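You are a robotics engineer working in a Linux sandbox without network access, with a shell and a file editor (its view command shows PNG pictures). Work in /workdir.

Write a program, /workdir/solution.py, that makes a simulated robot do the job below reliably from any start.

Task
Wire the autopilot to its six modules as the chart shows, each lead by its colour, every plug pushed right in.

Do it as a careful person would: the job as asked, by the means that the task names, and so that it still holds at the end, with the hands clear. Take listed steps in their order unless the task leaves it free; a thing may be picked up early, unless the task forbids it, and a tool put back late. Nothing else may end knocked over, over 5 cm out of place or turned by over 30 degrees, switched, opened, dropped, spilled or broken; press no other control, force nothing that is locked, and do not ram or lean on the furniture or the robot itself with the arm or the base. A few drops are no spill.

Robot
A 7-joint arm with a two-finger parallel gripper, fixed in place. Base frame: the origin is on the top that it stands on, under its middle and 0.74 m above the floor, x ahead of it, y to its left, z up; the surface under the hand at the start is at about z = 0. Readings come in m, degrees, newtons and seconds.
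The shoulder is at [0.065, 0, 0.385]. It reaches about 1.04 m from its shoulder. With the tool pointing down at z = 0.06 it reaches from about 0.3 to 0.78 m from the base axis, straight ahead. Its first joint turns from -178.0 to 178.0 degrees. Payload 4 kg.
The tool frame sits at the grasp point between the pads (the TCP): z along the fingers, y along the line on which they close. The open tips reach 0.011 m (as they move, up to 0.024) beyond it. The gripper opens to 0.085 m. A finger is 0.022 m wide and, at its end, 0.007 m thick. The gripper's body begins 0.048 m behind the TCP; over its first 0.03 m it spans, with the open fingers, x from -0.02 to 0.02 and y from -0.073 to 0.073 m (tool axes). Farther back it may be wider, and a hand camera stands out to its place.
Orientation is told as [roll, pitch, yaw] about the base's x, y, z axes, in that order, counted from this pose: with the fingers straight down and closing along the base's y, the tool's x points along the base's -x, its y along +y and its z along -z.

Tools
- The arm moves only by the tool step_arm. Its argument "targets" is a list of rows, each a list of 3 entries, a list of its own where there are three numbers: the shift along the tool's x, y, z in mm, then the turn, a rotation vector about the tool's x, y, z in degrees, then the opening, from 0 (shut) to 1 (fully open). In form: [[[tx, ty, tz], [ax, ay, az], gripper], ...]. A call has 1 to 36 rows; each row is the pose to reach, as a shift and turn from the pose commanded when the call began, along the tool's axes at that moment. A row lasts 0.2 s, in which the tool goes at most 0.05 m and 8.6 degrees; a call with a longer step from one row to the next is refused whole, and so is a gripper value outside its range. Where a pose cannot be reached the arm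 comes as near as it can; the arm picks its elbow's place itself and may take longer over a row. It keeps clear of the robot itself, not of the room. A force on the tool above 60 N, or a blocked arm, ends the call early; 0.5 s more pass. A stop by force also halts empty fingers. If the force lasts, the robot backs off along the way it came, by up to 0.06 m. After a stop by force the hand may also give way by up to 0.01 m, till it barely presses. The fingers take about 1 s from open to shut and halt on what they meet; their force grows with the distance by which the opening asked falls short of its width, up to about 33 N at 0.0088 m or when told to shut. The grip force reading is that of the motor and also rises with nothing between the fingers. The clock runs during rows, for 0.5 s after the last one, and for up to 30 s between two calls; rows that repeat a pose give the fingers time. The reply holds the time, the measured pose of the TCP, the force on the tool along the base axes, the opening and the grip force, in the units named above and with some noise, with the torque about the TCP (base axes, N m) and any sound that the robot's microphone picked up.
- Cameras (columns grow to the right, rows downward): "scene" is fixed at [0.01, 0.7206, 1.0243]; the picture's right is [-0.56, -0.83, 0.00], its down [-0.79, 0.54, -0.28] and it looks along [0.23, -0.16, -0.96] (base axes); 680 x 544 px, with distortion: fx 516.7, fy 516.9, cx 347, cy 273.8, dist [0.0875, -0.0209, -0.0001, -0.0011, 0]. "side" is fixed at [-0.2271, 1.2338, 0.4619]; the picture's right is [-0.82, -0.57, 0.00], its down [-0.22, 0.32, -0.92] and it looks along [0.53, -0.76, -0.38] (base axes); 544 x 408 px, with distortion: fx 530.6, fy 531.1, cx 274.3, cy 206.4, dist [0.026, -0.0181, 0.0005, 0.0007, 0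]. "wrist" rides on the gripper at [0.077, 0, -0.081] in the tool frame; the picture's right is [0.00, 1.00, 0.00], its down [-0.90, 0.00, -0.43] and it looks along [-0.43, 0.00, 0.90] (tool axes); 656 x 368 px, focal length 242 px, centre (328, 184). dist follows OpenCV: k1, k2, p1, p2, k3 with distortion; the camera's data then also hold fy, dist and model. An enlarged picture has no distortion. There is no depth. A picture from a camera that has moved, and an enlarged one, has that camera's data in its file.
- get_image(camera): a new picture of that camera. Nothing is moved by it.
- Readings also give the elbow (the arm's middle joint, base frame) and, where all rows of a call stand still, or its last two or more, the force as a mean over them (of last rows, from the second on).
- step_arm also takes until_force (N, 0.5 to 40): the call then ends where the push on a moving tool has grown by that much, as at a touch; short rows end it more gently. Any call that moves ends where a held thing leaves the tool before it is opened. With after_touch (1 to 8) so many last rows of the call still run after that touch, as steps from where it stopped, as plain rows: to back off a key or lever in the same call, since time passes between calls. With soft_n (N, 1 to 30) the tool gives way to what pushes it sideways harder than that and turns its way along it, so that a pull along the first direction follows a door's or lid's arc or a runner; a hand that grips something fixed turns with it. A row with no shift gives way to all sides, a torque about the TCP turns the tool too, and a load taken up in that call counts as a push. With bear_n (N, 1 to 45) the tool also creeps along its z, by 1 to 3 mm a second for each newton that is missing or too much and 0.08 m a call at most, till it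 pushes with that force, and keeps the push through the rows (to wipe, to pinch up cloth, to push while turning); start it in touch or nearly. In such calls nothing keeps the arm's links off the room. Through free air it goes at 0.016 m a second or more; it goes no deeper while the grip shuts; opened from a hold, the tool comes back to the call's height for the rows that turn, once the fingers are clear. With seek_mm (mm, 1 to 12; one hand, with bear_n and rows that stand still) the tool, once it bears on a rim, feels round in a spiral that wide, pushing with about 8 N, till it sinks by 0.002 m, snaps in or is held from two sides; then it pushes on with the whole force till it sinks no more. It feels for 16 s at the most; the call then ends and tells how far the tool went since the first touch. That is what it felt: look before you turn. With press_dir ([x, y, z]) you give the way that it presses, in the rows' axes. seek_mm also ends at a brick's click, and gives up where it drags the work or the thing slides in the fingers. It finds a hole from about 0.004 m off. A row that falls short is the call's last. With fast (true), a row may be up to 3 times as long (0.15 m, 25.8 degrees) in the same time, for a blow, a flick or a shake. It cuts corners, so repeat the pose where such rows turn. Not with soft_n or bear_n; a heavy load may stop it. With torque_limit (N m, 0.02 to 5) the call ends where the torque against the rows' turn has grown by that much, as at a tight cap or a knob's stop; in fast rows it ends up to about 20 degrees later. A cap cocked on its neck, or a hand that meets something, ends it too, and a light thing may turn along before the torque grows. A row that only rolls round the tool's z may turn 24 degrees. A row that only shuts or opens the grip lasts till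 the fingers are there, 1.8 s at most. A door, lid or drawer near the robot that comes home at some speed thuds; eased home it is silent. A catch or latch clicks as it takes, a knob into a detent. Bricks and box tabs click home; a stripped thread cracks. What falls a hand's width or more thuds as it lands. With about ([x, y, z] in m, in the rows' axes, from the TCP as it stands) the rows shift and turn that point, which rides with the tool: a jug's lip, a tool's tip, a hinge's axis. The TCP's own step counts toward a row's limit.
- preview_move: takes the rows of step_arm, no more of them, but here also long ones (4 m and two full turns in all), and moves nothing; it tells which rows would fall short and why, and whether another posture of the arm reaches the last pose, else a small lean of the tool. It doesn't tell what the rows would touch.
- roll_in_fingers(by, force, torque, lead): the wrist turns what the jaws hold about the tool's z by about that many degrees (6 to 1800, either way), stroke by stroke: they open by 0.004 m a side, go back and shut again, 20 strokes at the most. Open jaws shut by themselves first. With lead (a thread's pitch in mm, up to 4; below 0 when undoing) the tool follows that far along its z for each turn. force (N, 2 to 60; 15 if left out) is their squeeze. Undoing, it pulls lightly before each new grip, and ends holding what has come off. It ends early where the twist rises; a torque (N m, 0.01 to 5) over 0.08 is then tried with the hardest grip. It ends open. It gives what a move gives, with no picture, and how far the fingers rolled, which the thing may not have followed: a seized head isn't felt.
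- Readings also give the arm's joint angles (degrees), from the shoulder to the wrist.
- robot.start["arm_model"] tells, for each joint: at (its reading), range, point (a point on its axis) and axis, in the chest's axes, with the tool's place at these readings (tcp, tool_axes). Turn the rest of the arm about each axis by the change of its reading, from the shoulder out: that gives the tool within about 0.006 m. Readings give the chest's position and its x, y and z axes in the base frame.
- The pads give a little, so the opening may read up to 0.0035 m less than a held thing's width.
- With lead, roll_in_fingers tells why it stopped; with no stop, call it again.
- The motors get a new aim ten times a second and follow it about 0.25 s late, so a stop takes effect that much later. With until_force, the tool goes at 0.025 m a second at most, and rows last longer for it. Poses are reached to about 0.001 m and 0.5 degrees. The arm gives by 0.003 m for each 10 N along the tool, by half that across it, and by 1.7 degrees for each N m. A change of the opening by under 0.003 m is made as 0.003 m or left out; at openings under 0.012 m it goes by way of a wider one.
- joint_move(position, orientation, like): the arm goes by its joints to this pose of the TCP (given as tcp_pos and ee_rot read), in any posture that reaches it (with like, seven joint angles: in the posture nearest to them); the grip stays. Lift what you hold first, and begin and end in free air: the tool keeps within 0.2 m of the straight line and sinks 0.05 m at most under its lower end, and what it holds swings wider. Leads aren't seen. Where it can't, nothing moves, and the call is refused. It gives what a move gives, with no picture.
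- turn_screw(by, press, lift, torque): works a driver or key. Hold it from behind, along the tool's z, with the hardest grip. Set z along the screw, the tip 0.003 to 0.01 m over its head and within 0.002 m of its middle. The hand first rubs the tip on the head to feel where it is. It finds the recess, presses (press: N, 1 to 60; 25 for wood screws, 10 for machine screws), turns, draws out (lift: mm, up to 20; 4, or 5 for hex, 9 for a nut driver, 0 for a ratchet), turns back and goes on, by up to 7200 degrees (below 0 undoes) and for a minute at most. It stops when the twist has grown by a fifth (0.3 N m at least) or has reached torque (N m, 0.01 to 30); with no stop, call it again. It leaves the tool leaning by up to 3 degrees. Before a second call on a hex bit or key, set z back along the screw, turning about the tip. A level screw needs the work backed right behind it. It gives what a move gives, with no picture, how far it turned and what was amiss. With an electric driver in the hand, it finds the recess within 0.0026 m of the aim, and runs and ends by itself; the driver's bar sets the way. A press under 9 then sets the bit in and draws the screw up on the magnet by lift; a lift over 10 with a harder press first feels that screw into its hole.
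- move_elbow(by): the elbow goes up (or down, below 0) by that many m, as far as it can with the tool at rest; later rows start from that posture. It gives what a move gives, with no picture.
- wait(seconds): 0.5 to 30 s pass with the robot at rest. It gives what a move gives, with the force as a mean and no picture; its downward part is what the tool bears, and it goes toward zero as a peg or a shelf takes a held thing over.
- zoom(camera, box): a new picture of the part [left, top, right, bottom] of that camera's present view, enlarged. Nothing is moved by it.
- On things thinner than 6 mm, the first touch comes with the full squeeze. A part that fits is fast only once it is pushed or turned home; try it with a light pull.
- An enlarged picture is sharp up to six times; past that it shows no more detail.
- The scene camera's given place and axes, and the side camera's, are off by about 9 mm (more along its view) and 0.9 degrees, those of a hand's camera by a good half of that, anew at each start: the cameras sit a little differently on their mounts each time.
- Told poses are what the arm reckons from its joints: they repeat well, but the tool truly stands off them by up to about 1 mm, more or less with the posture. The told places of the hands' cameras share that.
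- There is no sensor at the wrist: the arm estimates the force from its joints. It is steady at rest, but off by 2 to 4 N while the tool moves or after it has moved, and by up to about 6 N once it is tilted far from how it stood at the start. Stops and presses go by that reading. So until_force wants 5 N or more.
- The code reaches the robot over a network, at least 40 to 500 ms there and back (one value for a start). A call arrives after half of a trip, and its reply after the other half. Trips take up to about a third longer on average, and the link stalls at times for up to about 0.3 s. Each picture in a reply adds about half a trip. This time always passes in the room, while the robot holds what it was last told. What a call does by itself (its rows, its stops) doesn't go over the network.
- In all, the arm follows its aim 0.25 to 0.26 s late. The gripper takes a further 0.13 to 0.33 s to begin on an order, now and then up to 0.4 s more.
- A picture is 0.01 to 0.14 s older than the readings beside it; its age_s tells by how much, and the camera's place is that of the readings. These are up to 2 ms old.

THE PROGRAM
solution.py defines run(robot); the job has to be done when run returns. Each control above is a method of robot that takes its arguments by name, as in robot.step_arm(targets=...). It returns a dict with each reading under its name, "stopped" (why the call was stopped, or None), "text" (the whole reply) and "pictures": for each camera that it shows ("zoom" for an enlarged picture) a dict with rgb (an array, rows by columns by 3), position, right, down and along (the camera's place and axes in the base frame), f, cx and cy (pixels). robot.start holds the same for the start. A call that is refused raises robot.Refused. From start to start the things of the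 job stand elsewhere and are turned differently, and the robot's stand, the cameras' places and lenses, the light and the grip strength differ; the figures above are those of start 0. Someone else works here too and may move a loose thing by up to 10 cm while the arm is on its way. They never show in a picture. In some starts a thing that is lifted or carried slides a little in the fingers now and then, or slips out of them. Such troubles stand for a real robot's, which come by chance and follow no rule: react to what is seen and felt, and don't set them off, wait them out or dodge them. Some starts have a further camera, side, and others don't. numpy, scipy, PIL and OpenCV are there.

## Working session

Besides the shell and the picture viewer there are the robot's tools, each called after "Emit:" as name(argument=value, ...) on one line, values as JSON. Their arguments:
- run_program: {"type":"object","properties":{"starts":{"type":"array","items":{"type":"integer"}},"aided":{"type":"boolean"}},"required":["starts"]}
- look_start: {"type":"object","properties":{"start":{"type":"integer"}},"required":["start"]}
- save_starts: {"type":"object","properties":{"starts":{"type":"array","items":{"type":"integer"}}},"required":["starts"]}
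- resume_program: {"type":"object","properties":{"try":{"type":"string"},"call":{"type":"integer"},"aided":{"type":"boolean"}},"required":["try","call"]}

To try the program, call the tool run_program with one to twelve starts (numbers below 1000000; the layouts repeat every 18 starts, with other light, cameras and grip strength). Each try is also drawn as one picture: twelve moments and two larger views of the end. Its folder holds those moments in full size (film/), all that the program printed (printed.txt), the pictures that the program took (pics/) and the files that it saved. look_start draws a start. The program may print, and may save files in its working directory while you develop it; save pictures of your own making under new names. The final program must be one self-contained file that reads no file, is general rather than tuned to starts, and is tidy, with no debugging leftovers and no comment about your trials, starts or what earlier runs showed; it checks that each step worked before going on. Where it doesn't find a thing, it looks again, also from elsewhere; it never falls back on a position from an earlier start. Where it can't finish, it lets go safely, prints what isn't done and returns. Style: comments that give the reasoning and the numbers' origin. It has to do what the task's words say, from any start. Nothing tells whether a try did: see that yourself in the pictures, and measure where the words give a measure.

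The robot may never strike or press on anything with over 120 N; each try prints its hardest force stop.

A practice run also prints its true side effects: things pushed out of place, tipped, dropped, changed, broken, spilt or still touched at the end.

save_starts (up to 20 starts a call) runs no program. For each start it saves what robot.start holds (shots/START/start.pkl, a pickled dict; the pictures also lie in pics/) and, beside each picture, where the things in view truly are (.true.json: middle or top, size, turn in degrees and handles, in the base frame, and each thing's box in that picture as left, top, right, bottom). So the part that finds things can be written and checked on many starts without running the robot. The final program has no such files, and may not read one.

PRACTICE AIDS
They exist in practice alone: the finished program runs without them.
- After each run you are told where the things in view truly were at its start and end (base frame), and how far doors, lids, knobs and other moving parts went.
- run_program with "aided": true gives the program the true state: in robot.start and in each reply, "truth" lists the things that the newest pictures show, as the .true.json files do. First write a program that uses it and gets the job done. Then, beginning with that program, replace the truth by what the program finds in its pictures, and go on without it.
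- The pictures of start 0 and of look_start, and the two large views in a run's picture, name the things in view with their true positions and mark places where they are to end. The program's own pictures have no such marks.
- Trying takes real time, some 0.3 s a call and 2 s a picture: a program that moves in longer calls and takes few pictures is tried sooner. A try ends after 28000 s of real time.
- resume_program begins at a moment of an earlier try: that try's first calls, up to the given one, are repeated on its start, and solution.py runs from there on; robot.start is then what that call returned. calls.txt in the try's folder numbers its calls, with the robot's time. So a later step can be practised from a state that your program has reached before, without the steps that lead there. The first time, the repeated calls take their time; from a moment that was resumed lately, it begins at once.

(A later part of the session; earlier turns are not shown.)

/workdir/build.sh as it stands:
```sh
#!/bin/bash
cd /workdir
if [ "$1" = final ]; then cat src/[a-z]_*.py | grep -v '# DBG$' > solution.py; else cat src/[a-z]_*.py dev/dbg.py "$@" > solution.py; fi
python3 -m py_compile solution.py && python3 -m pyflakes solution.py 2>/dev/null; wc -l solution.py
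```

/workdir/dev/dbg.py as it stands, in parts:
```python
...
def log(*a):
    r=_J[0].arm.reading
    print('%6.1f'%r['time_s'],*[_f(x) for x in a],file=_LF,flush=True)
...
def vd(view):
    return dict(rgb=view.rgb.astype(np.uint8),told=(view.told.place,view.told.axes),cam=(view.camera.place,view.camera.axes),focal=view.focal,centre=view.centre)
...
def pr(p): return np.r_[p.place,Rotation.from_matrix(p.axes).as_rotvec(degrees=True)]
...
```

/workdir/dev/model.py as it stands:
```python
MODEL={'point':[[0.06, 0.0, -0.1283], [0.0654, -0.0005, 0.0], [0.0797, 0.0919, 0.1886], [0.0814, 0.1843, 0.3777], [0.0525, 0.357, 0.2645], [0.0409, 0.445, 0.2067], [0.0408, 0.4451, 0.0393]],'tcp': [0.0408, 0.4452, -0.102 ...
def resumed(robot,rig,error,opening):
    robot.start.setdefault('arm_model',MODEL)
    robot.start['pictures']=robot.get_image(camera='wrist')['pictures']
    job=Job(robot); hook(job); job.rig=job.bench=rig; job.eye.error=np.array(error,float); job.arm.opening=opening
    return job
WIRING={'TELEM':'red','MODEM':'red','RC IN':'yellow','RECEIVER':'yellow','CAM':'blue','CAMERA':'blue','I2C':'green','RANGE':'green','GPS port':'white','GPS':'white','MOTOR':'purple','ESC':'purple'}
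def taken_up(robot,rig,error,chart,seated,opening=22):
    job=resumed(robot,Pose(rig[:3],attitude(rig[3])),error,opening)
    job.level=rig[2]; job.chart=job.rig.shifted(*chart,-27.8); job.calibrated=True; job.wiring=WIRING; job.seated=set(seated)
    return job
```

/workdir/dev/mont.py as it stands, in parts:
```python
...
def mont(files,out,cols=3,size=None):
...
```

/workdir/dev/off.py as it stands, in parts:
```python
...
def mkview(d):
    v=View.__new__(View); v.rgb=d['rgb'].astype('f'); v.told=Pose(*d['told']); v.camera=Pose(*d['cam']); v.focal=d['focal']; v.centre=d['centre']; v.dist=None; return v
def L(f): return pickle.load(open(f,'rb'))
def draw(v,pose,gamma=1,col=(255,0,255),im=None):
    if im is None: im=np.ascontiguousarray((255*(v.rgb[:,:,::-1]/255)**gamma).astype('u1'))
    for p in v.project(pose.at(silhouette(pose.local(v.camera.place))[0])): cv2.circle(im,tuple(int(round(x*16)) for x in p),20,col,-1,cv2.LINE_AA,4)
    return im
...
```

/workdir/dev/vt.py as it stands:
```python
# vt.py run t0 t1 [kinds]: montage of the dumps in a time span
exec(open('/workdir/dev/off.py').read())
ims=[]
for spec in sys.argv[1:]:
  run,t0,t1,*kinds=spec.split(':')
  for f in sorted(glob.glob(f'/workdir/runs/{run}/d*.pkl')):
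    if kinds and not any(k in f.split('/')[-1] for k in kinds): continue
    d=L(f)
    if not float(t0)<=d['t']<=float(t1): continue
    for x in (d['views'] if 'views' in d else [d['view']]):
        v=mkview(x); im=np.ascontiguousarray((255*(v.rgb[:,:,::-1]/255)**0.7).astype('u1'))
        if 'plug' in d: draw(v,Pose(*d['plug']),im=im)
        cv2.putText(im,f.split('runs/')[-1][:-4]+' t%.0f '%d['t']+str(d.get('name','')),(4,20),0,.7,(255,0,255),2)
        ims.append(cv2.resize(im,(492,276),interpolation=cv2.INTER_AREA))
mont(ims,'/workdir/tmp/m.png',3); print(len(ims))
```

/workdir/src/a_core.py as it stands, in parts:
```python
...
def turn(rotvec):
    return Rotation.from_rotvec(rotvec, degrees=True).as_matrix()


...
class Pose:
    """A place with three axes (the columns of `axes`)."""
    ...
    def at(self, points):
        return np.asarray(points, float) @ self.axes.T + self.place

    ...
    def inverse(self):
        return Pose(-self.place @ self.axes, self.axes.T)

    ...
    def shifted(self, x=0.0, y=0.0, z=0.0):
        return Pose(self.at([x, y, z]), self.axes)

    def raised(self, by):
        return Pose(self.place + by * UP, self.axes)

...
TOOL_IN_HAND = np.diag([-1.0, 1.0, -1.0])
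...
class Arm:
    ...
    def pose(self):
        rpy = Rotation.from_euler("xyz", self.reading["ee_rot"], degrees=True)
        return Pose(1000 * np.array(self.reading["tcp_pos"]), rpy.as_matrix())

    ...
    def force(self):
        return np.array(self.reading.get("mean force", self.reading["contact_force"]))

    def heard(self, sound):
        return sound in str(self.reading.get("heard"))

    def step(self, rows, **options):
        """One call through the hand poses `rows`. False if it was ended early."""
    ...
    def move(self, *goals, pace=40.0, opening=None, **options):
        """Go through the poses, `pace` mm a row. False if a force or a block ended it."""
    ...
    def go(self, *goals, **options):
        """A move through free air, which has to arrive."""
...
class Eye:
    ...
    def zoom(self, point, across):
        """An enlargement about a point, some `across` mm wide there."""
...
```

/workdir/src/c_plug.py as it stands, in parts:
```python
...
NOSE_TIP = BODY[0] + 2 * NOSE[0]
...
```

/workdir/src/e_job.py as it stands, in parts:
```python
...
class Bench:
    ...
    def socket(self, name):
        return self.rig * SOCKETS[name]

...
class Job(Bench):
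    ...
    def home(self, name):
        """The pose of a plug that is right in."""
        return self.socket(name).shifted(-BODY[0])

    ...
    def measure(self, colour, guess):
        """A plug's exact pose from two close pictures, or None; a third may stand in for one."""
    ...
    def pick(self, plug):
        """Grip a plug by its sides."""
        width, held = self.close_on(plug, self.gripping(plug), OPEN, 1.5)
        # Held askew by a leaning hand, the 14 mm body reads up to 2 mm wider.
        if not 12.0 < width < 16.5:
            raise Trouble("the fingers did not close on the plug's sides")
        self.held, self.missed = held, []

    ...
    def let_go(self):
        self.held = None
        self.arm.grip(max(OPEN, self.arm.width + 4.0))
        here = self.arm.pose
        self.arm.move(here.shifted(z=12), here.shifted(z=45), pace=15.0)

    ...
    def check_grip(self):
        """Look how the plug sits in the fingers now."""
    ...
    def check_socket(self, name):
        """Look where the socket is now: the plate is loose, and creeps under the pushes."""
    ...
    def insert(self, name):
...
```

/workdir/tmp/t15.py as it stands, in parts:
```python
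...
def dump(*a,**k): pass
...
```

Emit:
resume_program(try="019_start20", call=170)

```text
start 20: the program ran to its end; ended at 681 s after 135 calls; force stops 0; side effects: none; picture: runs/024_start20/film.png
truly, at the start (base frame, m): red signal lead middle [0.293, 0.757, 0.011]; red plug middle [0.412, 0.759, 0.014], turned 91.0 degrees; red plug middle [0.173, 0.756, 0.014], turned 91.0 degrees; yellow signal lead middle [0.299, 0.222, 0.011]; yellow plug middle [0.418, 0.224, 0.014], turned 91.0 degrees; yellow plug middle [0.179, 0.221, 0.014], turned 91.0 degrees; blue signal lead middle [0.294, 0.652, 0.011]; blue plug middle [0.414, 0.654, 0.014], turned 91.0 degrees; blue plug middle [0.175, 0.651, 0.014], turned 91.0 degrees; green signal lead middle [0.3, 0.117, 0.011]; green plug middle [0.42, 0.119, 0.014], turned 91.0 degrees; green plug middle [0.181, 0.116, 0.014], turned 91.0 degrees; white signal lead middle [0.299, 0.17, 0.011]; white plug middle [0.419, 0.172, 0.014], turned 91.0 degrees; white plug middle [0.18, 0.169, 0.014], turned 91.0 degrees; purple signal lead middle [0.294, 0.704, 0.011]
truly, at the end (base frame, m): red signal lead middle [0.293, 0.757, 0.011]; red plug middle [0.412, 0.759, 0.014], turned 90.0 degrees; red plug middle [0.173, 0.756, 0.014], turned 91.0 degrees; yellow signal lead middle [0.318, 0.422, 0.028]; yellow plug middle [0.376, 0.479, 0.031], turned 95.0 degrees; yellow plug middle [0.343, 0.325, 0.032], turned -179.0 degrees; blue signal lead middle [0.274, 0.416, 0.024]; blue plug middle [0.233, 0.324, 0.031], turned 2.0 degrees; blue plug middle [0.377, 0.45, 0.031], turned -86.0 degrees; green signal lead middle [0.277, 0.451, 0.025]; green plug middle [0.377, 0.422, 0.031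], turned 92.0 degrees; green plug middle [0.23, 0.546, 0.031], turned -1.0 degrees; white signal lead middle [0.299, 0.169, 0.011]; white plug middle [0.419, 0.171, 0.014], turned 90.0 degrees; white plug middle [0.18, 0.168, 0.014], turned 90.0 degrees; purple signal lead middle [0.294, 0.704, 0.011]
RECEIVER: the plug lies awkwardly, so it is laid afresh first
RECEIVER: the plug lies awkwardly, so it is laid afresh first
RECEIVER: the plug lies awkwardly, so it is laid afresh first
RECEIVER: the plug does not click into RECEIVER
True
{'CAM', 'RECEIVER', 'RC IN', 'I2C', 'RANGE', 'CAMERA'}
```

```bash
cd /workdir && cut -c1-220 runs/024_start20/log.txt; python3 dev/vt.py 024_start20:0:610:plug:held
```

```text
 396.2 spot yellow 480 [[0.27, [-44.   7.  -6.  96.  17.  12.]]]
 396.2 spot yellow 75.00 [[0.30, [ -43.    8.   -8.    2.  -14. -164.]]]
 405.5    likeness 0.65 0 -45
 405.5 plug yellow [ -44.     7.2   -4.1  -16.5   74.1 -149. ] 53.61
 414.5 grip 1.50 lean 0.00 [ 21.8   0.1 -19.  -53.3  -4.1  -1.9] [-1.5 -1.6  2. ]
 414.5 TROUBLE RECEIVER the plug lies awkwardly, so it is laid afresh first
 431.5 coarse [294.4 437.9  30.    0.    0.   -1.4] 0.65
 436.8 spot yellow 130.00 [[0.56, [-131.  -36.  -16.   -2.  -18. -146.]]]
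 440.4    likeness 0.76 0 -45
 440.4 plug yellow [-130.6  -36.   -13.5  -10.8   47.1 -141.2] 36.40
 449.1 TROUBLE RECEIVER the plug lies awkwardly, so it is laid afresh first
 456.8 coarse [291.4 437.9  30.    0.    0.   -1.4] 0.65
 462.0 spot yellow 130.00 [[0.56, [-133.  -33.  -16.   -5.  -15. -147.]]]
 465.8    likeness 0.73 0 0
 465.8 plug yellow [-132.3  -33.1  -14.    -6.    28.2 -146.5] 21.47
 472.0 grip 0.90 lean 0.00 [ 21.9  -0.3 -20.  -21.3   1.3   0.2] [-3.5 -1.   0.5]
 472.0 TROUBLE RECEIVER the plug lies awkwardly, so it is laid afresh first
 485.6 coarse [291.4 437.9  30.    0.    0.   -1.4] 0.64
 490.9 spot yellow 130.00 [[0.65, [-131.  -45.  -17.   -3.    7. -148.]]]
 494.5    likeness 0.70 0 0
 494.5 plug yellow [-130.6  -44.3  -14.8    0.2   17.5 -147.8] 13.03
 501.0 grip 13.90 lean 13.03 [  5.3   0.3 -20.5  -0.1  -0.2   0.2] [-1.5 -0.5  2. ]
 505.6 held w 13.90 [  5.3   0.  -20.5  -0.1  -0.2   0. ] -> [  4.6   0.  -20.5  -0.1   2.8  -0. ] 0.62
 505.6    shifts RECEIVER {RECEIVER:[0.2 0.6]}
 526.8 push RECEIVER True False [ 4.1 -0.1  1. ] [-4.2 -4.3  4.7] 13.90
 530.1 push RECEIVER False False [ 4.3 -0.2  1.1] [-1.7 -1.8 -0.1] 13.90
 550.1 push RECEIVER True False [ 1.9 -6.8  0.6] [-5.4 -3.8  0.8] 13.90
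 553.1 push RECEIVER False False [ 2.5 -6.6  0.7] [ 0.6 -3.1 -1.5] 13.90
 569.3 push RECEIVER True False [ 2.  -0.2  4.6] [-0.7 -1.8 -0.1] 13.90
 572.7 push RECEIVER False False [ 4.3 -0.1  4.2] [-1.5 -3.3  0.3] 13.90
 575.7 TROUBLE RECEIVER the plug does not click into RECEIVER
 596.1 coarse [295.  434.7  30.    0.    0.   -2.4] 0.65
 601.4 spot yellow 130.00 [[0.70, [-128.  -44.  -17.    1.   10. -159.]]]
 605.1    likeness 0.67 0 0
 605.1 plug yellow [-127.8  -44.2  -14.4    6.3   16.6 -158.4] 12.57
 611.8 grip 13.90 lean 12.57 [  5.5   0.  -20.7   0.   -0.   -0.2] [-2.  -0.2  0.5]
 616.7 held w 13.90 [  5.5   0.  -20.7   0.   -0.    0. ] -> [  4.5   0.  -20.7   0.    3.    0. ] 0.65
 616.7    shifts RECEIVER {RECEIVER:[1.5 0. ]}
 627.4 push RECEIVER True True [ 7.  -0.3  0.3] [ 2.1 -0.7  2.2] 13.90
 639.3    likeness 0.64 0 0
 639.3 plug green [-66.1 108.2   0.   -2.2   3.   90.1] 3.36
 639.3 inspect RANGE [0.6 1.1 0.  0.5 3.3 0.1] True
 651.4    likeness 0.69 0 0
 651.4 plug yellow [76.  42.5  0.4  0.5  0.9  3.9] 1.00
 651.4 inspect RC IN [-0.8 -1.   0.4  0.5  0.9  3.9] True
 656.2    likeness 0.69 0 0
 656.2 plug blue [76.5 13.7  0.1  0.2  0.2  2.9] 0.29
 656.2 inspect CAM [-0.3 -0.8  0.1  0.2  0.2  2.9] True
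 660.9    likeness 0.46 7 -45
 660.9 plug green [ 77.5 -14.9   0.5   1.3  -2.2   0.8] 2.54
 660.9 inspect I2C [ 0.7 -0.4  0.5  1.3 -2.2  0.8] True
 676.6    likeness 0.62 0 0
 676.6 plug yellow [  44.9 -108.3    1.3    2.9    0.2  -88.9] 2.59
 676.6 inspect RECEIVER [ 0.7 -0.1  1.3  1.7  1.9  1.1] True
 680.7    likeness 0.75 0 0
 680.7 plug blue [ -65.4 -108.1    0.2    1.3    0.7  -89.4] 1.34
 680.7 inspect CAMERA [ 0.5 -0.4  0.2  0.4  1.3  0.6] True
11
```

View /workdir/tmp/m.png

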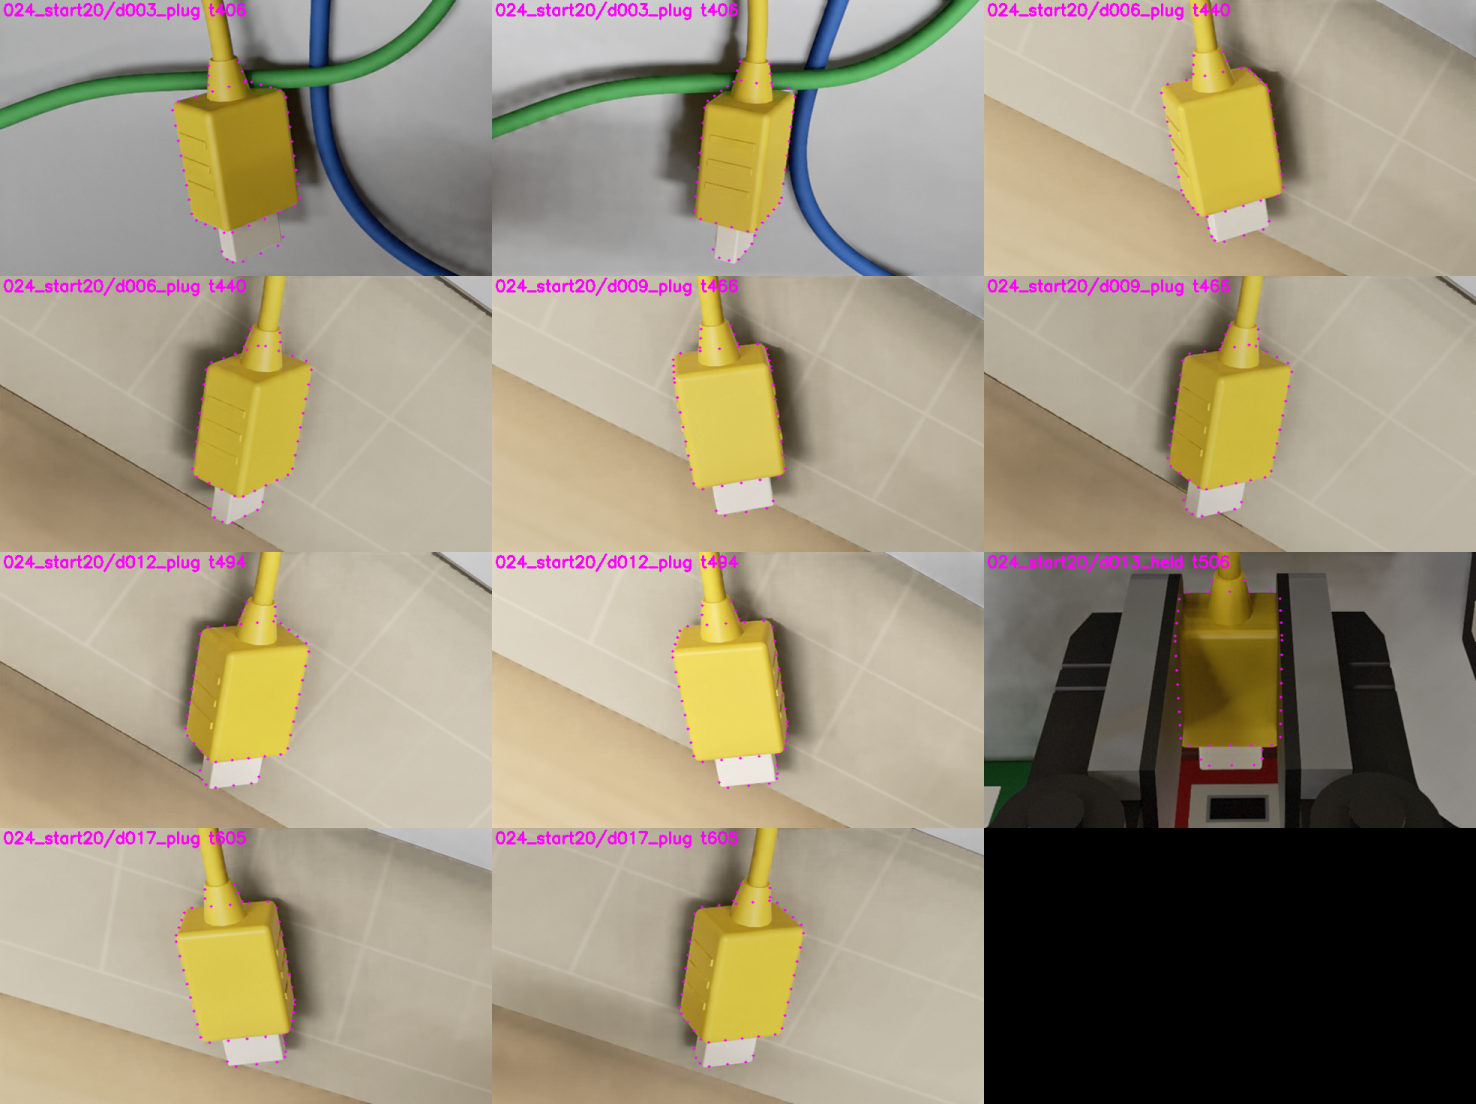

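```bash
cd /workdir && awk '($1>494 && $1<578) || ($1>605 && $1<630)' runs/024_start20/moves.txt | sed 's/q \[[^]]*\]//; s/the commanded pose.*//' | cut -c1-330
```

```text
 494.5  1.5s  3 rows miss [-0.2 -0.7  0. ] at [186.8 338.3  85.7] h -147.5 t 0.2 F [ 1.4 -0.8  0.5] w 21.7   
 497.0  2.5s  4 rows miss [ 0.3 -0.2 -0.4] at [173.3 384.5  56.8] h -148.6 t 12.9 F [-2.  -0.7 -0.6] w 21.7   
 498.6  1.6s  5 rows miss [0.1 0.1 0.2] at [171.9 388.9  38.9] h -148.6 t 12.9 F [-1.1 -0.2  0.8] w 21.7   
 499.6  1.0s  2 rows miss [0.1 0.4 0.3] at [171.7 389.8  36.1] h -148.6 t 13.0 F [-0.6  0.8  2.3] w 21.7   
 501.0  1.4s  1 rows miss [0.2 0.3 0.1] at [171.8 389.8  36. ] h -148.1 t 13.0 F [-1.5 -0.5  2. ] w 13.9   
 505.6  4.6s 20 rows miss [ 0.2  0.1 -0.3] at [342.2 376.2  72.9] h -89.4 t 0.1 F [-1.3 -1.4  1.5] w 13.9   
 507.6  2.0s  4 rows miss [-0.1 -0.1 -0.2] at [342.9 346.1  56. ] h -89.4 t 0.1 F [-3.1 -1.   1.2] w 13.9   
 508.6  1.0s  2 rows miss [0.1 0.1 0.2] at [343.1 344.7  51. ] h -89.3 t 0.9 F [-1.2  0.8  0.4] w 13.9   
 526.0 17.4s  3 rows miss [-0.9 -7.7  1.6] at [342.1 336.9  52.4] h -89.4 t 2.3 F [-0.8  7.1  0.4] w 13.9    the tool went since the first touch: [-0.001, -0.0036, 0.0011]
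 526.8  0.8s  1 rows miss [ 0.  -2.6 -0.1] at [342.1 337.   52.3] h -89.4 t 2.3 F [-4.3  4.2  4.7] w 13.9   
 530.1  3.3s 16 rows miss [-0.5 19.1  0.8] at [341.8 336.1  53.1] h -88.9 t 3.3 F [-1.8  1.7 -0.1] w 13.9   stopped in row 13: the force on the tool changed by as much as was asked; 
 531.9  1.8s  6 rows miss [-0.1 -8.1  0.2] at [341.6 336.3  53.3] h -88.5 t 3.8 F [ 2.8 -9.7  3.1] w 13.9   
 549.3 17.4s  3 rows miss [-8.7 -7.4  0.5] at [333.  337.   53.6] h -87.4 t 9.1 F [-2.   7.1  0.5] w 13.9    the tool went since the first touch: [-0.008, -0.0005, -0.0006]
 550.1  0.8s  1 rows miss [ 0.1 -2.5 -0.1] at [333.1 337.2  53.5] h -87.6 t 8.7 F [-3.9  5.4  0.8] w 13.9   
 553.1  3.0s 16 rows miss [-0.3 18.8  0.6] at [333.  336.   54.1] h -87.1 t 10.1 F [-3.1 -0.6 -1.5] w 13.9   stopped in row 12: the force on the tool changed by as much as was asked; 
 554.7  1.6s  5 rows miss [-0.   0.2  0.7] at [332.9 342.7  54.8] h -86.6 t 11.2 F [-1.2  0.2  0.8] w 13.9   
 555.9  1.2s  3 rows miss [-0.3 -0.2  0.2] at [342.7 343.3  52.1] h -89.6 t 2.3 F [-1.6 -0.1  0.6] w 13.9   
 568.5 12.6s  3 rows miss [-0.7 -8.1  5.1] at [342.2 335.3  57.1] h -88.9 t 5.6 F [-1.9  6.6  1.9] w 13.9   stopped in row 3: it sank and bears again, or is held from two sides; 
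 569.3  0.8s  1 rows miss [-0.5 -0.2  0.4] at [341.7 337.4  57.5] h -89.0 t 5.6 F [-1.8  0.7 -0.1] w 13.9   
 572.7  3.4s 14 rows miss [-0.4 16.8  0.3] at [341.5 334.2  57.8] h -88.2 t 7.5 F [-3.3  1.5  0.3] w 13.9   stopped in row 14: the force on the tool changed by as much as was asked; 
 574.5  1.8s  6 rows miss [-0.7 -0.5 -0.1] at [340.7 342.   57.7] h -87.6 t 9.5 F [-1.7  0.2  1.2] w 13.9   
 575.7  1.2s  3 rows miss [ 0.9 -0.3  0.5] at [343.8 349.9  51.7] h -89.3 t 0.2 F [ 1.4 -0.4  0.1] w 13.9   
 576.8  1.1s  2 rows miss [-0.5  0.4 -0.2] at [343.3 350.3  75.5] h -89.2 t 0.2 F [-3.1 -1.1 -0.7] w 13.9   
 605.1  1.5s  3 rows miss [-0.1 -0.   0.3] at [140.4 438.7  86. ] h -159.0 t 0.2 F [-1.4  0.4 -0.4] w 21.7   
 607.8  2.7s  5 rows miss [ 0.6  0.2 -0.4] at [173.2 384.1  57.4] h -159.1 t 12.6 F [-1.  -1.4  2.2] w 21.7   
 609.4  1.6s  5 rows miss [-0.7 -0.5  0.1] at [172.6 387.4  39.4] h -159.1 t 12.5 F [-1.7 -0.1  0.7] w 21.7   
 610.4  1.0s  2 rows miss [0.5 0.1 0.4] at [173.9 388.7  36.8] h -159.1 t 12.6 F [-1.8 -0.5  0.5] w 21.7   
 611.8  1.4s  1 rows miss [ 0.3 -0.   0.2] at [173.8 388.6  36.7] h -159.1 t 12.6 F [-2.  -0.2  0.5] w 13.9   
 616.7  4.9s 21 rows miss [-0.7 -0.8  0.1] at [342.  375.3  73.5] h -89.7 t 0.0 F [-1.7 -0.3  1.8] w 13.9   
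 618.7  2.0s  4 rows miss [ 0.2 -1.  -0.2] at [343.2 343.7  56.2] h -89.7 t 0.0 F [0.4 0.5 1.1] w 13.9   
 619.7  1.0s  2 rows miss [ 0.2 -0.2 -0.1] at [343.3 342.8  50.9] h -89.3 t 0.8 F [-0.8 -0.3  0.9] w 13.9   
 626.6  6.9s  3 rows miss [ -0.4 -12.    2.2] at [342.7 331.   53.2] h -89.2 t 4.4 F [-1.4  6.8 -0.8] w 13.9  snap stopped in row 3: it sank and bears again, or is held from two sides; 
 627.4  0.8s  1 rows miss [ 0.  -2.4  0. ] at [342.7 331.1  53.2] h -89.2 t 4.2 F [-0.7 -2.1  2.2] w 13.9   
 628.6  1.2s  1 rows miss [-0.5  2.4 -0.6] at [342.2 333.5  52.6] h -89.2 t 4.2 F [-0.9 -0.8  1.8] w 21.7   
```

```bash
cd /workdir && ls runs/024_start20/film; python3 - <<'EOF'
exec(open('dev/off.py').read())
ims=[]
for f in sorted(glob.glob('runs/024_start20/d*_held.pkl')+glob.glob('runs/024_start20/d*_aim.pkl')):
    d=L(f); v=mkview(d['view']); im=np.ascontiguousarray((255*(v.rgb[:,:,::-1]/255)**0.6).astype('u1'))
    if 'plug' in d: draw(v,Pose(*d['plug']),im=im)
    ims.append(im)
mont(ims,'tmp/m.png',2)
EOF
```

```text
00_0s.png
01_29s.png
02_53s.png
03_97s.png
04_126s.png
05_168s.png
06_216s.png
07_271s.png
08_335s.png
09_449s.png
10_555s.png
11_681s.png
```

View /workdir/tmp/m.png

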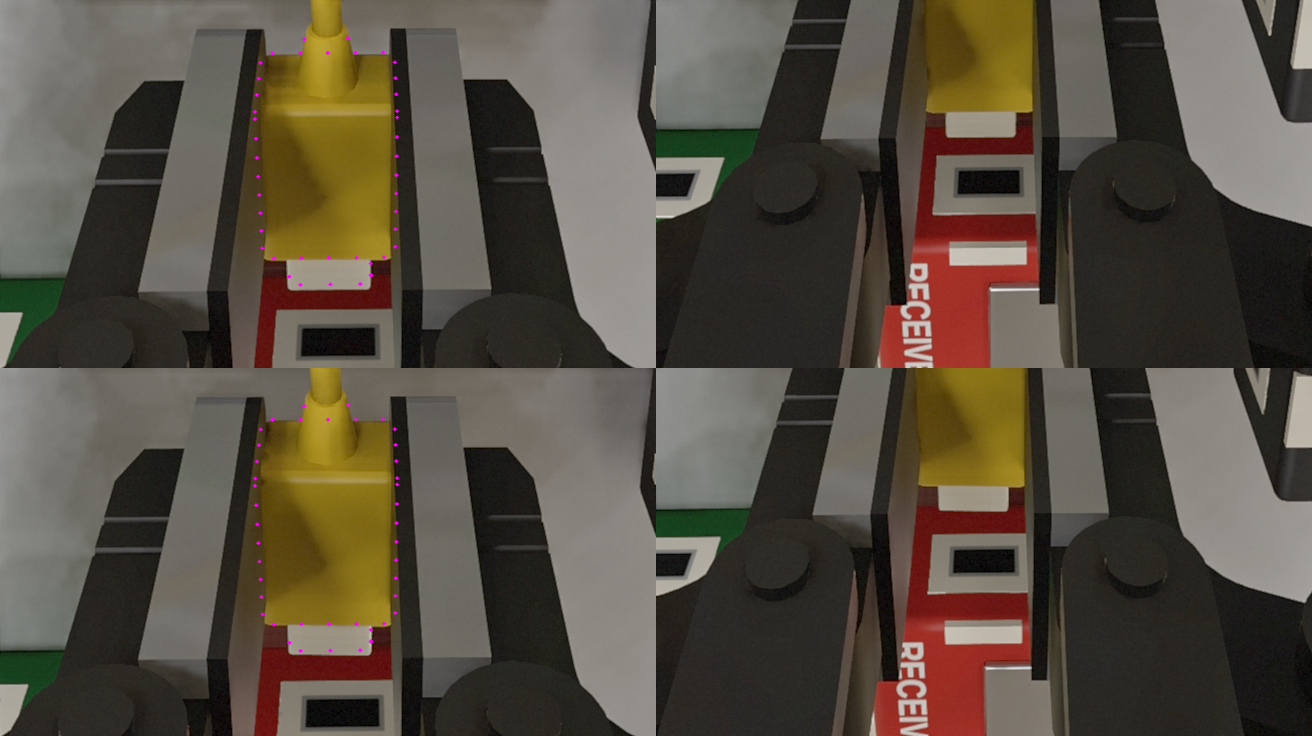

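```bash
cd /workdir && awk '$2>505 && $2<532' runs/024_start20/calls.txt; cat > dev/e9.py <<'EOF'
def run(robot):
    job=taken_up(robot,[296.4,436.9,30.7,0.6],[3.3,-2.1,4.1,0.5,0.7,0.2],(174,10),['CAM','CAMERA','I2C','RANGE','RC IN'],0)
    arm=job.arm; name='RECEIVER'; socket=job.socket(name); way=socket.axes[:,0]
    job.held=Pose([4.6,0,-20.5],np.eye(3))
    def rep(t): print(t,pr(socket.inverse()*(arm.pose*job.held).shifted(NOSE_TIP)),arm.force@socket.axes,np.array(arm.reading['wrist_torque'])@socket.axes,arm.reading.get('heard'),arm.reading['stopped'],arm.reading['time_s'])
    def pic(n): dump('x',view=vd(job.eye.zoom(arm.pose.at([12,0,-20]),70)),name=n)
    rep('start'); pic('jam')
    nose=arm.commanded*job.held.shifted(NOSE_TIP)
    pd_=(TOOL_IN_HAND @ (way @ arm.commanded.axes)).tolist()
    for rv in ([0,-3,0],[0,-3,0],[0,3,0],[0,3,3],[0,0,-6],[0,0,3]):
        c=arm.commanded; n=c*job.held.shifted(NOSE_TIP)
        rows=[n*Pose([0,0,0],turn(np.array(rv)*k/4))*job.held.shifted(NOSE_TIP).inverse() for k in (0,0,1,2,3,4,4,4,4,4)]
        arm.step(rows,bear_n=16,press_dir=(TOOL_IN_HAND @ (way @ arm.commanded.axes)).tolist()); rep(rv)
        if arm.heard('snap'): break
    pic('end')
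EOF
./build.sh dev/model.py dev/e9.py
```

```text
233 505.6 s step_arm
234 505.8 s zoom
235 506.1 s zoom
236 507.6 s step_arm
237 508.6 s step_arm
238 526.0 s step_arm
239 526.8 s step_arm
240 530.1 s step_arm
241 531.9 s step_arm
1383 solution.py
```

Emit:
resume_program(try="024_start20", call=239)

```text
start 20: the program ran to its end; ended at 533 s after 5 calls; force stops 0; side effects: rig yellow lead b is still touched; picture: runs/025_start20/film.png
truly, at the start (base frame, m): red signal lead middle [0.293, 0.757, 0.011]; red plug middle [0.412, 0.759, 0.014], turned 91.0 degrees; red plug middle [0.173, 0.756, 0.014], turned 91.0 degrees; yellow signal lead middle [0.299, 0.222, 0.011]; yellow plug middle [0.418, 0.224, 0.014], turned 91.0 degrees; yellow plug middle [0.179, 0.221, 0.014], turned 91.0 degrees; blue signal lead middle [0.294, 0.652, 0.011]; blue plug middle [0.414, 0.654, 0.014], turned 91.0 degrees; blue plug middle [0.175, 0.651, 0.014], turned 91.0 degrees; green signal lead middle [0.3, 0.117, 0.011]; green plug middle [0.42, 0.119, 0.014], turned 91.0 degrees; green plug middle [0.181, 0.116, 0.014], turned 91.0 degrees; white signal lead middle [0.299, 0.17, 0.011]; white plug middle [0.419, 0.172, 0.014], turned 91.0 degrees; white plug middle [0.18, 0.169, 0.014], turned 91.0 degrees; purple signal lead middle [0.294, 0.704, 0.011]
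truly, at the end (base frame, m): red signal lead middle [0.293, 0.757, 0.011]; red plug middle [0.412, 0.759, 0.014], turned 90.0 degrees; red plug middle [0.173, 0.756, 0.014], turned 91.0 degrees; yellow signal lead middle [0.318, 0.423, 0.026]; yellow plug middle [0.376, 0.48, 0.031], turned 95.0 degrees; yellow plug middle [0.343, 0.326, 0.03], turned -179.0 degrees; blue signal lead middle [0.274, 0.417, 0.024]; blue plug middle [0.233, 0.325, 0.031], turned 2.0 degrees; blue plug middle [0.377, 0.451, 0.031], turned -85.0 degrees; green signal lead middle [0.277, 0.452, 0.025]; green plug middle [0.377, 0.423, 0.031], turned 92.0 degrees; green plug middle [0.23, 0.547, 0.031], turned 0.0 degrees; white signal lead middle [0.299, 0.17, 0.011]; white plug middle [0.419, 0.172, 0.014], turned 90.0 degrees; white plug middle [0.18, 0.168, 0.014], turned 90.0 degrees; purple signal lead middle [0.294, 0.704, 0.011]
start [ 4.2  0.3  0.9  2.3  0.3 -0. ] [-4.2 -4.3  4.7] [ 0.4 -0.  -0. ] None None 526.8
[0, -3, 0] [ 4.4  0.4  1.2  2.5 -1.4  0.1] [-16.   -2.6   3. ] [0.  0.2 0.1] None None 529.8
[0, -3, 0] [ 8.   0.4  1.2  2.5 -4.2  0.3] [-16.6  -2.3   2.5] [0.3 0.3 0.4] snap None 532.4
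```

```bash
cd /workdir && cat > dev/pushes.py <<'EOF'
import re,glob,sys,numpy as np
np.set_printoptions(precision=1,suppress=True,linewidth=200)
rows=[]
for pat in sys.argv[1:]:
  for f in sorted(glob.glob('runs/%s/log.txt'%pat)):
    held=None
    mv=[(float(l[:6]),l) for l in open(f.replace('log.txt','moves.txt'))]
    for l in open(f):
        t=float(l[:6])
        if ' held w' in l:
            v=re.findall(r'\[([^\]]*)\]',l); held=(np.array(v[0].split(),float),np.array(v[1].split(),float),float(l.split()[-1]))
        m=re.search(r'push (.*?) (True|False) (True|False) \[([^\]]*)\] \[([^\]]*)\]',l)
        if m and held is not None:
            nose=np.array(m[4].split(),float)
            if abs(nose[2])<10:
                seek=[x for tt,x in mv if tt<=t and 'first touch' in x][-1]
                rows.append((f[5:-8],t,m[1],m[3]=='True',float(seek[7:11]),held[0][4],held[1][4],held[1][3],held[1][0]-held[0][0],nose,float(re.search(r' t ([\d.]+)',seek)[1])))
            held=None
print(len(rows),'first pushes,',sum(r[3] for r in rows),'clicked')
import collections
c=collections.defaultdict(list)
for r in rows: c[(round((r[6]-r[5])/3)*3)].append(r)
for k in sorted(c): print('dpitch',k,len(c[k]),'ok',sum(r[3] for r in c[k]),'median s',np.median([r[4] for r in c[k]]),'dx %.1f'%np.mean([r[8] for r in c[k]]),'nose',np.median([r[9] for r in c[k] if r[3]] or [np.zeros(3)],0))
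for r in rows:
    if not r[3] or r[4]>11: print(*r)
EOF
python3 dev/pushes.py '017_*' '019_*'
```

```text
35 first pushes, 27 clicked
dpitch -3 5 ok 3 median s 8.1 dx 0.0 nose [ 7.9  0.6 -0.8]
dpitch 0 18 ok 14 median s 8.05 dx 0.1 nose [7.1 0.3 0.2]
dpitch 3 11 ok 9 median s 4.7 dx -0.1 nose [6.5 0.6 0.6]
dpitch 6 1 ok 1 median s 12.7 dx 1.8 nose [ 8.8  0.6 -0.8]
019_start18 941.1 GPS False 10.4 0.2 0.2 0.2 2.8000000000000007 [ 6.4  0.1 -1.8] 7.4
019_start18 1973.7 MODEM False 15.3 0.1 0.1 2.9 -0.5 [ 1.8  0.2 -1. ] 3.4
019_start19 315.9 RANGE False 7.3 -0.0 3.0 -0.0 -0.5 [-0.5  0.1  1.2] 5.8
019_start23 289.3 RANGE False 12.9 -0.2 -0.2 0.0 0.5 [-0.4 -0.2  1.4] 8.3
019_start23 503.2 RECEIVER True 12.7 -0.1 5.9 -0.2 1.7999999999999998 [ 8.8  0.6 -0.8] 4.1
019_start23 668.7 GPS True 17.4 0.2 0.2 1.4 0.5 [ 7.1  1.3 -0.5] 5.2
019_start23 847.1 MODEM False 12.4 -0.1 -3.1 0.1 0.20000000000000018 [-0.5  1.6  1.8] 8.4
019_start26 845.3 MODEM False 8.1 0.1 -2.9 -0.2 -0.7000000000000002 [ 6.8 -0.3 -3.3] 7.9
019_start27 1007.1 MODEM False 7.5 -0.1 -0.1 -2.9 0.1999999999999993 [-0.1  0.   0.6] 7.3
019_start27 1365.8 ESC False 8.4 0.1 3.1 3.0 -0.20000000000000018 [5.6 0.7 0.3] 7.2
```

```bash
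cd /workdir && for k in "19 296 325" "23 268 300" "23 828 856" "27 992 1015" "26 830 850"; do set -- $k; echo == $1; awk -v a=$2 -v b=$3 '($1>a && $1<b)' runs/019_start$1/moves.txt | sed 's/q \[[^]]*\]//; s/; the commanded pose[^[]*//' | cut -c1-250;  awk -v a=$2 -v b=$3 '($1>a && $1<b)' runs/019_start$1/log.txt | grep -E "push|held|shifts" | cut -c1-200; done; grep -h -i "push\|seek" runs/017_start0/log.txt | head -5
```

```text
== 19
 297.0  1.8s  5 rows miss [-0.3 -0.1 -0.2] at [448.9 234.2  38.6] h 114.8 t 7.0 F [-0.5 -0.2  0.2] w 22.0   
 298.0  1.0s  1 rows miss [-0.2  0.6  0.4] at [449.3 234.6  36.2] h 114.7 t 7.0 F [-0.3 -0.4  0.5] w 22.0   
 299.4  1.4s  1 rows miss [-0.3  0.3  0.3] at [449.1 234.5  36.2] h 114.8 t 7.0 F [-0.3 -0.4  0.5] w 14.0   
 303.6  4.2s 17 rows miss [ 0.   0.3 -0.7] at [519.5 194.   72.7] h 45.1 t 0.1 F [ 0.6 -0.5  0. ] w 14.0   
 306.3  2.7s  4 rows miss [0.1 0.5 0. ] at [540.6 214.9  56.4] h 45.1 t 0.1 F [-0.3 -0.3  0.1] w 14.0   
 307.5  1.2s  2 rows miss [ 0.   0.3 -0.5] at [541.7 215.9  50.5] h 45.1 t 1.0 F [ 0.7 -1.   0.1] w 14.0   
 314.8  7.3s  3 rows miss [7.1 5.3 3.2] at [548.8 221.   54.1] h 45.7 t 5.8 F [-6.8 -5.2  0.7] w 14.0   stopped in row 3: it sank and bears again, or is held from two sides[0.0038, 0.0036, 0.0021] stopped in row 3: it sank and bears again, or is held
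 315.9  1.1s  1 rows miss [-0.5  0.1  0.4] at [545.8 218.6  54.5] h 45.7 t 5.9 F [-0.3 -0.8  1.4] w 14.0   
 317.3  1.4s  3 rows miss [ 0.5 -0.  -0.7] at [543.8 216.1  53.8] h 45.7 t 5.8 F [ 0.3  0.6 -0.3] w 14.0   
 318.5  1.2s  2 rows miss [-0.2  0.4  0.8] at [540.8 215.3  50.6] h 44.8 t 4.1 F [-0.5 -1.   0. ] w 14.0   
 322.5  4.0s  3 rows miss [8.1 7.4 2.1] at [549.  222.4  52.1] h 45.0 t 0.9 F [-6.3 -6.   2.2] w 14.0  snap stopped in row 3: it sank and bears again, or is held from two sides[0.0051, 0.0051, 0.0013] stopped in row 3: it sank and bears again, or is 
 323.6  1.1s  1 rows miss [ 2.2  2.4 -0.1] at [548.6 222.2  52. ] h 45.0 t 1.3 F [ 4.6  3.2 -2.4] w 14.0   
 303.6 held w 14.00 [  4.5   0.  -20.8  -0.   -0.    0. ] -> [  4.   -0.  -20.8  -0.    3.   -0. ] 0.57
 303.6    shifts RANGE {RANGE:[ 0.  -0.2]}
 315.9 push RANGE True False [-0.5  0.1  1.2] [-0.8 -0.4  1.4] 14.00
 323.6 push RANGE True True [ 6.6 -0.1  1.1] [ 5.5 -1.  -2.4] 14.00
== 23
 271.8  4.2s 17 rows miss [-0.3  0.1  0.3] at [235.4 512.   74. ] h 90.1 t 0.2 F [-0.8 -1.  -0.5] w 13.9   
 273.9  2.1s  4 rows miss [ 0.5  0.4 -0.5] at [236.3 540.8  56.2] h 90.1 t 0.2 F [ 1.  -3.4  0.2] w 13.9   
 274.9  1.0s  2 rows miss [-0.2  0.   0.1] at [235.6 542.1  51.4] h 89.8 t 0.9 F [ 1.  -0.7  0.7] w 13.9   
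 287.8 12.9s  3 rows miss [-1.1 11.1  4.8] at [234.7 553.2  56.1] h 88.6 t 8.3 F [  0.1 -10.4   1.1] w 13.9   stopped in row 3: it sank and bears again, or is held from two sides[-0.0011, 0.0068, 0.004] stopped in row 3: it sank and bears again, or i
 289.3  1.5s  1 rows miss [ 1.1 -0.1  0. ] at [235.8 548.3  56.1] h 88.6 t 8.3 F [-1.6 -1.8 -1.8] w 13.9   
 290.7  1.4s  3 rows miss [-0.2 -0.2  0.2] at [235.6 544.5  56.3] h 88.6 t 8.3 F [-0.5 -2.3  0.2] w 13.9   
 291.8  1.1s  2 rows miss [0.1 0.4 0.3] at [235.9 541.4  50.4] h 89.8 t 3.9 F [-0.4 -1.7  1.3] w 13.9   
 297.4  5.6s  3 rows miss [-0.2 11.7  2.4] at [235.7 552.8  52.6] h 89.4 t 1.8 F [-0.2 -9.5  0.1] w 13.9  snap stopped in row 3: it sank and bears again, or is held from two sides[-0.0008, 0.008, 0.004] stopped in row 3: it sank and bears again, or i
 298.2  0.8s  1 rows miss [-0.2  3.7 -0.1] at [235.5 552.3  52.5] h 89.4 t 1.9 F [ 0.1  3.1 -3.1] w 13.9   
 299.9  1.7s  1 rows miss [-0.1  1.9 -0. ] at [235.5 552.3  52.5] h 89.4 t 1.9 F [-1.1 -2.7  0. ] w 22.0   
 271.8 held w 13.90 [  4.5   0.  -20.8   0.   -0.2   0. ] -> [  5.   -0.  -20.8   0.   -0.2  -0. ] 0.54
 271.8    shifts RANGE {RANGE:[ 0.  -0.1]}
 289.3 push RANGE True False [-0.4 -0.2  1.4] [-1.8  1.6 -1.8] 13.90
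 298.2 push RANGE True True [7.4 0.6 1.4] [ 3.1 -0.1 -3.1] 13.90
== 23
 828.5  5.7s 25 rows miss [-0.6  0.3 -0.6] at [258.7 450.7  75.3] h 105.6 t 0.4 F [-0.8 -0.8  0.1] w 13.9   
 830.7  2.2s  8 rows miss [ 0.5 -0.1 -0.5] at [291.3 511.3  74.8] h 89.8 t 0.1 F [ 0.3 -1.5  2. ] w 13.9   
 832.8  2.1s  4 rows miss [-0.5  0.3 -0.5] at [291.  540.8  57.8] h 89.8 t 0.1 F [ 1.5 -1.4  1.4] w 13.9   
 833.8  1.0s  2 rows miss [-0.5  0.3  0.5] at [291.  542.5  53.4] h 89.8 t 1.2 F [-1.8 -0.9  0.3] w 13.9   
 846.2 12.4s  3 rows miss [-0.8 11.4  5.2] at [290.6 553.6  58.2] h 88.5 t 8.4 F [ -0.4 -10.8   2.4] w 13.9   stopped in row 3: it sank and bears again, or is held from two sides[-0.0006, 0.007, 0.0051] stopped in row 3: it sank and bears again, or i
 847.1  0.9s  1 rows miss [-0.8  0.   0. ] at [289.8 548.6  58.2] h 88.5 t 8.5 F [-0.9  0.2  1.3] w 13.9   
 848.4  1.3s  3 rows miss [-0.4  0.1  0.1] at [289.4 545.2  58.3] h 88.5 t 8.4 F [0.4 0.5 2.2] w 13.9   
 849.4  1.0s  2 rows miss [-0.1  0.4 -0.5] at [291.4 541.4  51.2] h 89.9 t 4.0 F [-0.8  0.  -0.5] w 13.9   
 830.7 held w 13.90 [  5.3   0.  -22.4   0.1  -0.1   0. ] -> [  5.5   0.  -22.4   0.1  -3.1  -0. ] 0.66
 830.7    shifts MODEM {MODEM:[ 0.4 -0.6]}
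 847.1 push MODEM True False [-0.5  1.6  1.8] [0.2 0.9 1.3] 13.90
== 27
 995.3  7.1s 32 rows miss [-0.3 -0.2 -0.2] at [276.4 447.2  73.2] h 91.4 t 0.0 F [-1.4  0.  -0.6] w 14.4   
 997.5  2.2s  4 rows miss [-0.   0.4 -0.2] at [276.2 477.2  56.2] h 91.4 t 0.1 F [-1.8  2.1 -1.3] w 14.4   
 998.6  1.1s  2 rows miss [-0.5 -0.3 -0.2] at [275.7 478.1  50.8] h 91.2 t 0.8 F [-1.5  1.4  1.7] w 14.4   
1006.1  7.5s  3 rows miss [-0.1  9.8  3. ] at [276.  488.2  54. ] h 90.5 t 7.3 F [-2.1 -8.9  3.3] w 14.0   stopped in row 3: it sank and bears again, or is held from two sides[-0.0006, 0.0056, 0.0025] stopped in row 3: it sank and bears again, or is 
1007.1  1.0s  1 rows miss [0.1 0.1 0.6] at [276.2 484.5  54.6] h 90.4 t 7.4 F [-1.7 -0.3  1.3] w 14.0   
1008.4  1.3s  3 rows miss [-0.6  0.2 -0.5] at [275.7 480.8  54.1] h 90.5 t 7.3 F [-3.   1.6  1.3] w 14.0   
1009.4  1.0s  2 rows miss [-0.4  0.5  0. ] at [275.8 477.9  49.9] h 91.2 t 3.9 F [-1.1  1.1  0.6] w 14.0   
 995.3 held w 14.40 [  4.4   0.  -20.8   0.1  -0.1   0. ] -> [  4.6   0.  -20.8  -2.9  -0.1  -0. ] 0.52
 995.3    shifts MODEM {MODEM:[ 0.6 -0.1]}
1007.1 push MODEM True False [-0.1  0.   0.6] [-0.3  1.7  1.3] 14.00
== 26
 831.5  5.7s 26 rows miss [-0.4  0.   0. ] at [ 506.5 -209.7   75.6] h 143.0 t 0.1 F [-1.7 -0.5  0. ] w 14.0   
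 833.5  2.0s  7 rows miss [0.9 0.1 0.1] at [ 481.8 -147.5   78. ] h 135.0 t 0.1 F [-1.1 -0.8 -1.7] w 14.0   
 835.4  1.9s  4 rows miss [-1.1  0.4 -0.2] at [ 459.  -126.    60.7] h 135.0 t 0.2 F [ 0.5 -1.6  0.6] w 14.0   
 836.4  1.0s  2 rows miss [-0.3  0.1  0.3] at [ 458.7 -125.2   55.8] h 135.0 t 0.9 F [ 0.5 -0.1  0.1] w 14.0   
 844.5  8.1s  3 rows miss [-9.5 10.1 -0.4] at [ 449.4 -115.1   55.2] h 134.5 t 7.9 F [ 7.2 -8.   0.8] w 14.0   stopped in row 3: it sank and bears again, or is held from two sides[-0.0056, 0.0066, -0.0005] stopped in row 3: it sank and bears again, o
 845.3  0.8s  1 rows miss [-3.3  3.3 -0.2] at [ 449.7 -115.4   55. ] h 134.7 t 7.1 F [-4.   3.1  3.4] w 14.0   
 849.1  3.8s 17 rows miss [ 13.4 -13.5   0.5] at [ 449.  -114.8   55.5] h 134.3 t 9.1 F [ 0.4 -0.9  1.3] w 14.0   stopped in row 16: the force on the tool changed by as much as was asked
 833.5 held w 14.00 [  4.8  -0.  -25.3  -0.2   0.1   0. ] -> [  4.1   0.  -25.3  -0.2  -2.9   0. ] 0.68
 833.5    shifts MODEM {MODEM:[ 0.  -0.3]}
 845.3 push MODEM True False [ 6.8 -0.3 -3.3] [5.  0.6 3.4] 14.00
 849.1 push MODEM False False [ 6.7 -0.4 -3.4] [-0.9  0.4  1.3] 14.00
  69.8 push CAM False -1.00 False
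 102.5 push CAMERA False -1.00 True
 143.5 push I2C False -1.00 True
 174.0 push RANGE False -1.00 True
 217.9 push RC IN False -1.00 False
```

```bash
cd /workdir && cat > dev/e10.py <<'EOF'
def run(robot):
    job=taken_up(robot,[283.1,508.6,30.7,2.2],[-0.2,-2.6,1.2,0.4,0.2,-0.1],(188,-16),[])
    arm=job.arm; rs=np.random.default_rng(1)
    for name in ('RANGE','CAM'):
        colour=job.wiring[name]
        plug=job.measure(colour,job.home(name))
        job.on_plate=lambda p: False
        job.pick(Pose(plug.place,job.socket(name).axes)); del job.on_plate
        def hand(depth,pitch=0.0,y=0,z=0): return (job.socket(name)*Pose([depth,y,z],turn([0,pitch,0]))).shifted(-NOSE_TIP)*job.held.inverse()
        def nose(): return pr(job.socket(name).inverse()*(arm.pose*job.held).shifted(NOSE_TIP))
        for dz in (0,1,-1):
            arm.move(hand(-14),pace=2.0); arm.go(hand(-34).raised(22)); job.check_socket(name); h=job.held; job.check_grip(); print(name,'held',pr(job.held)); job.held=h
            arm.go(hand(-8),pace=12)
            for pitch in (-8,-6,-4,-2,0):
                arm.go(hand(-3,pitch,rs.uniform(-.7,.7),dz),pace=4); t0=arm.reading['time_s']; way=job.socket(name).axes[:,0]
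                arm.step([arm.commanded]*3,bear_n=16,seek_mm=5,press_dir=(TOOL_IN_HAND@(way@arm.commanded.axes)).tolist())
                print(' ',dz,pitch,arm.heard('snap'),'%.1fs'%(arm.reading['time_s']-t0),nose(),arm.force@job.socket(name).axes,bool(arm.reading['stopped']))
                arm.move(hand(-14),pace=2.0)
        job.insert(name); job.let_go()
EOF
./build.sh dev/model.py dev/e10.py
```

```text
1387 solution.py
```

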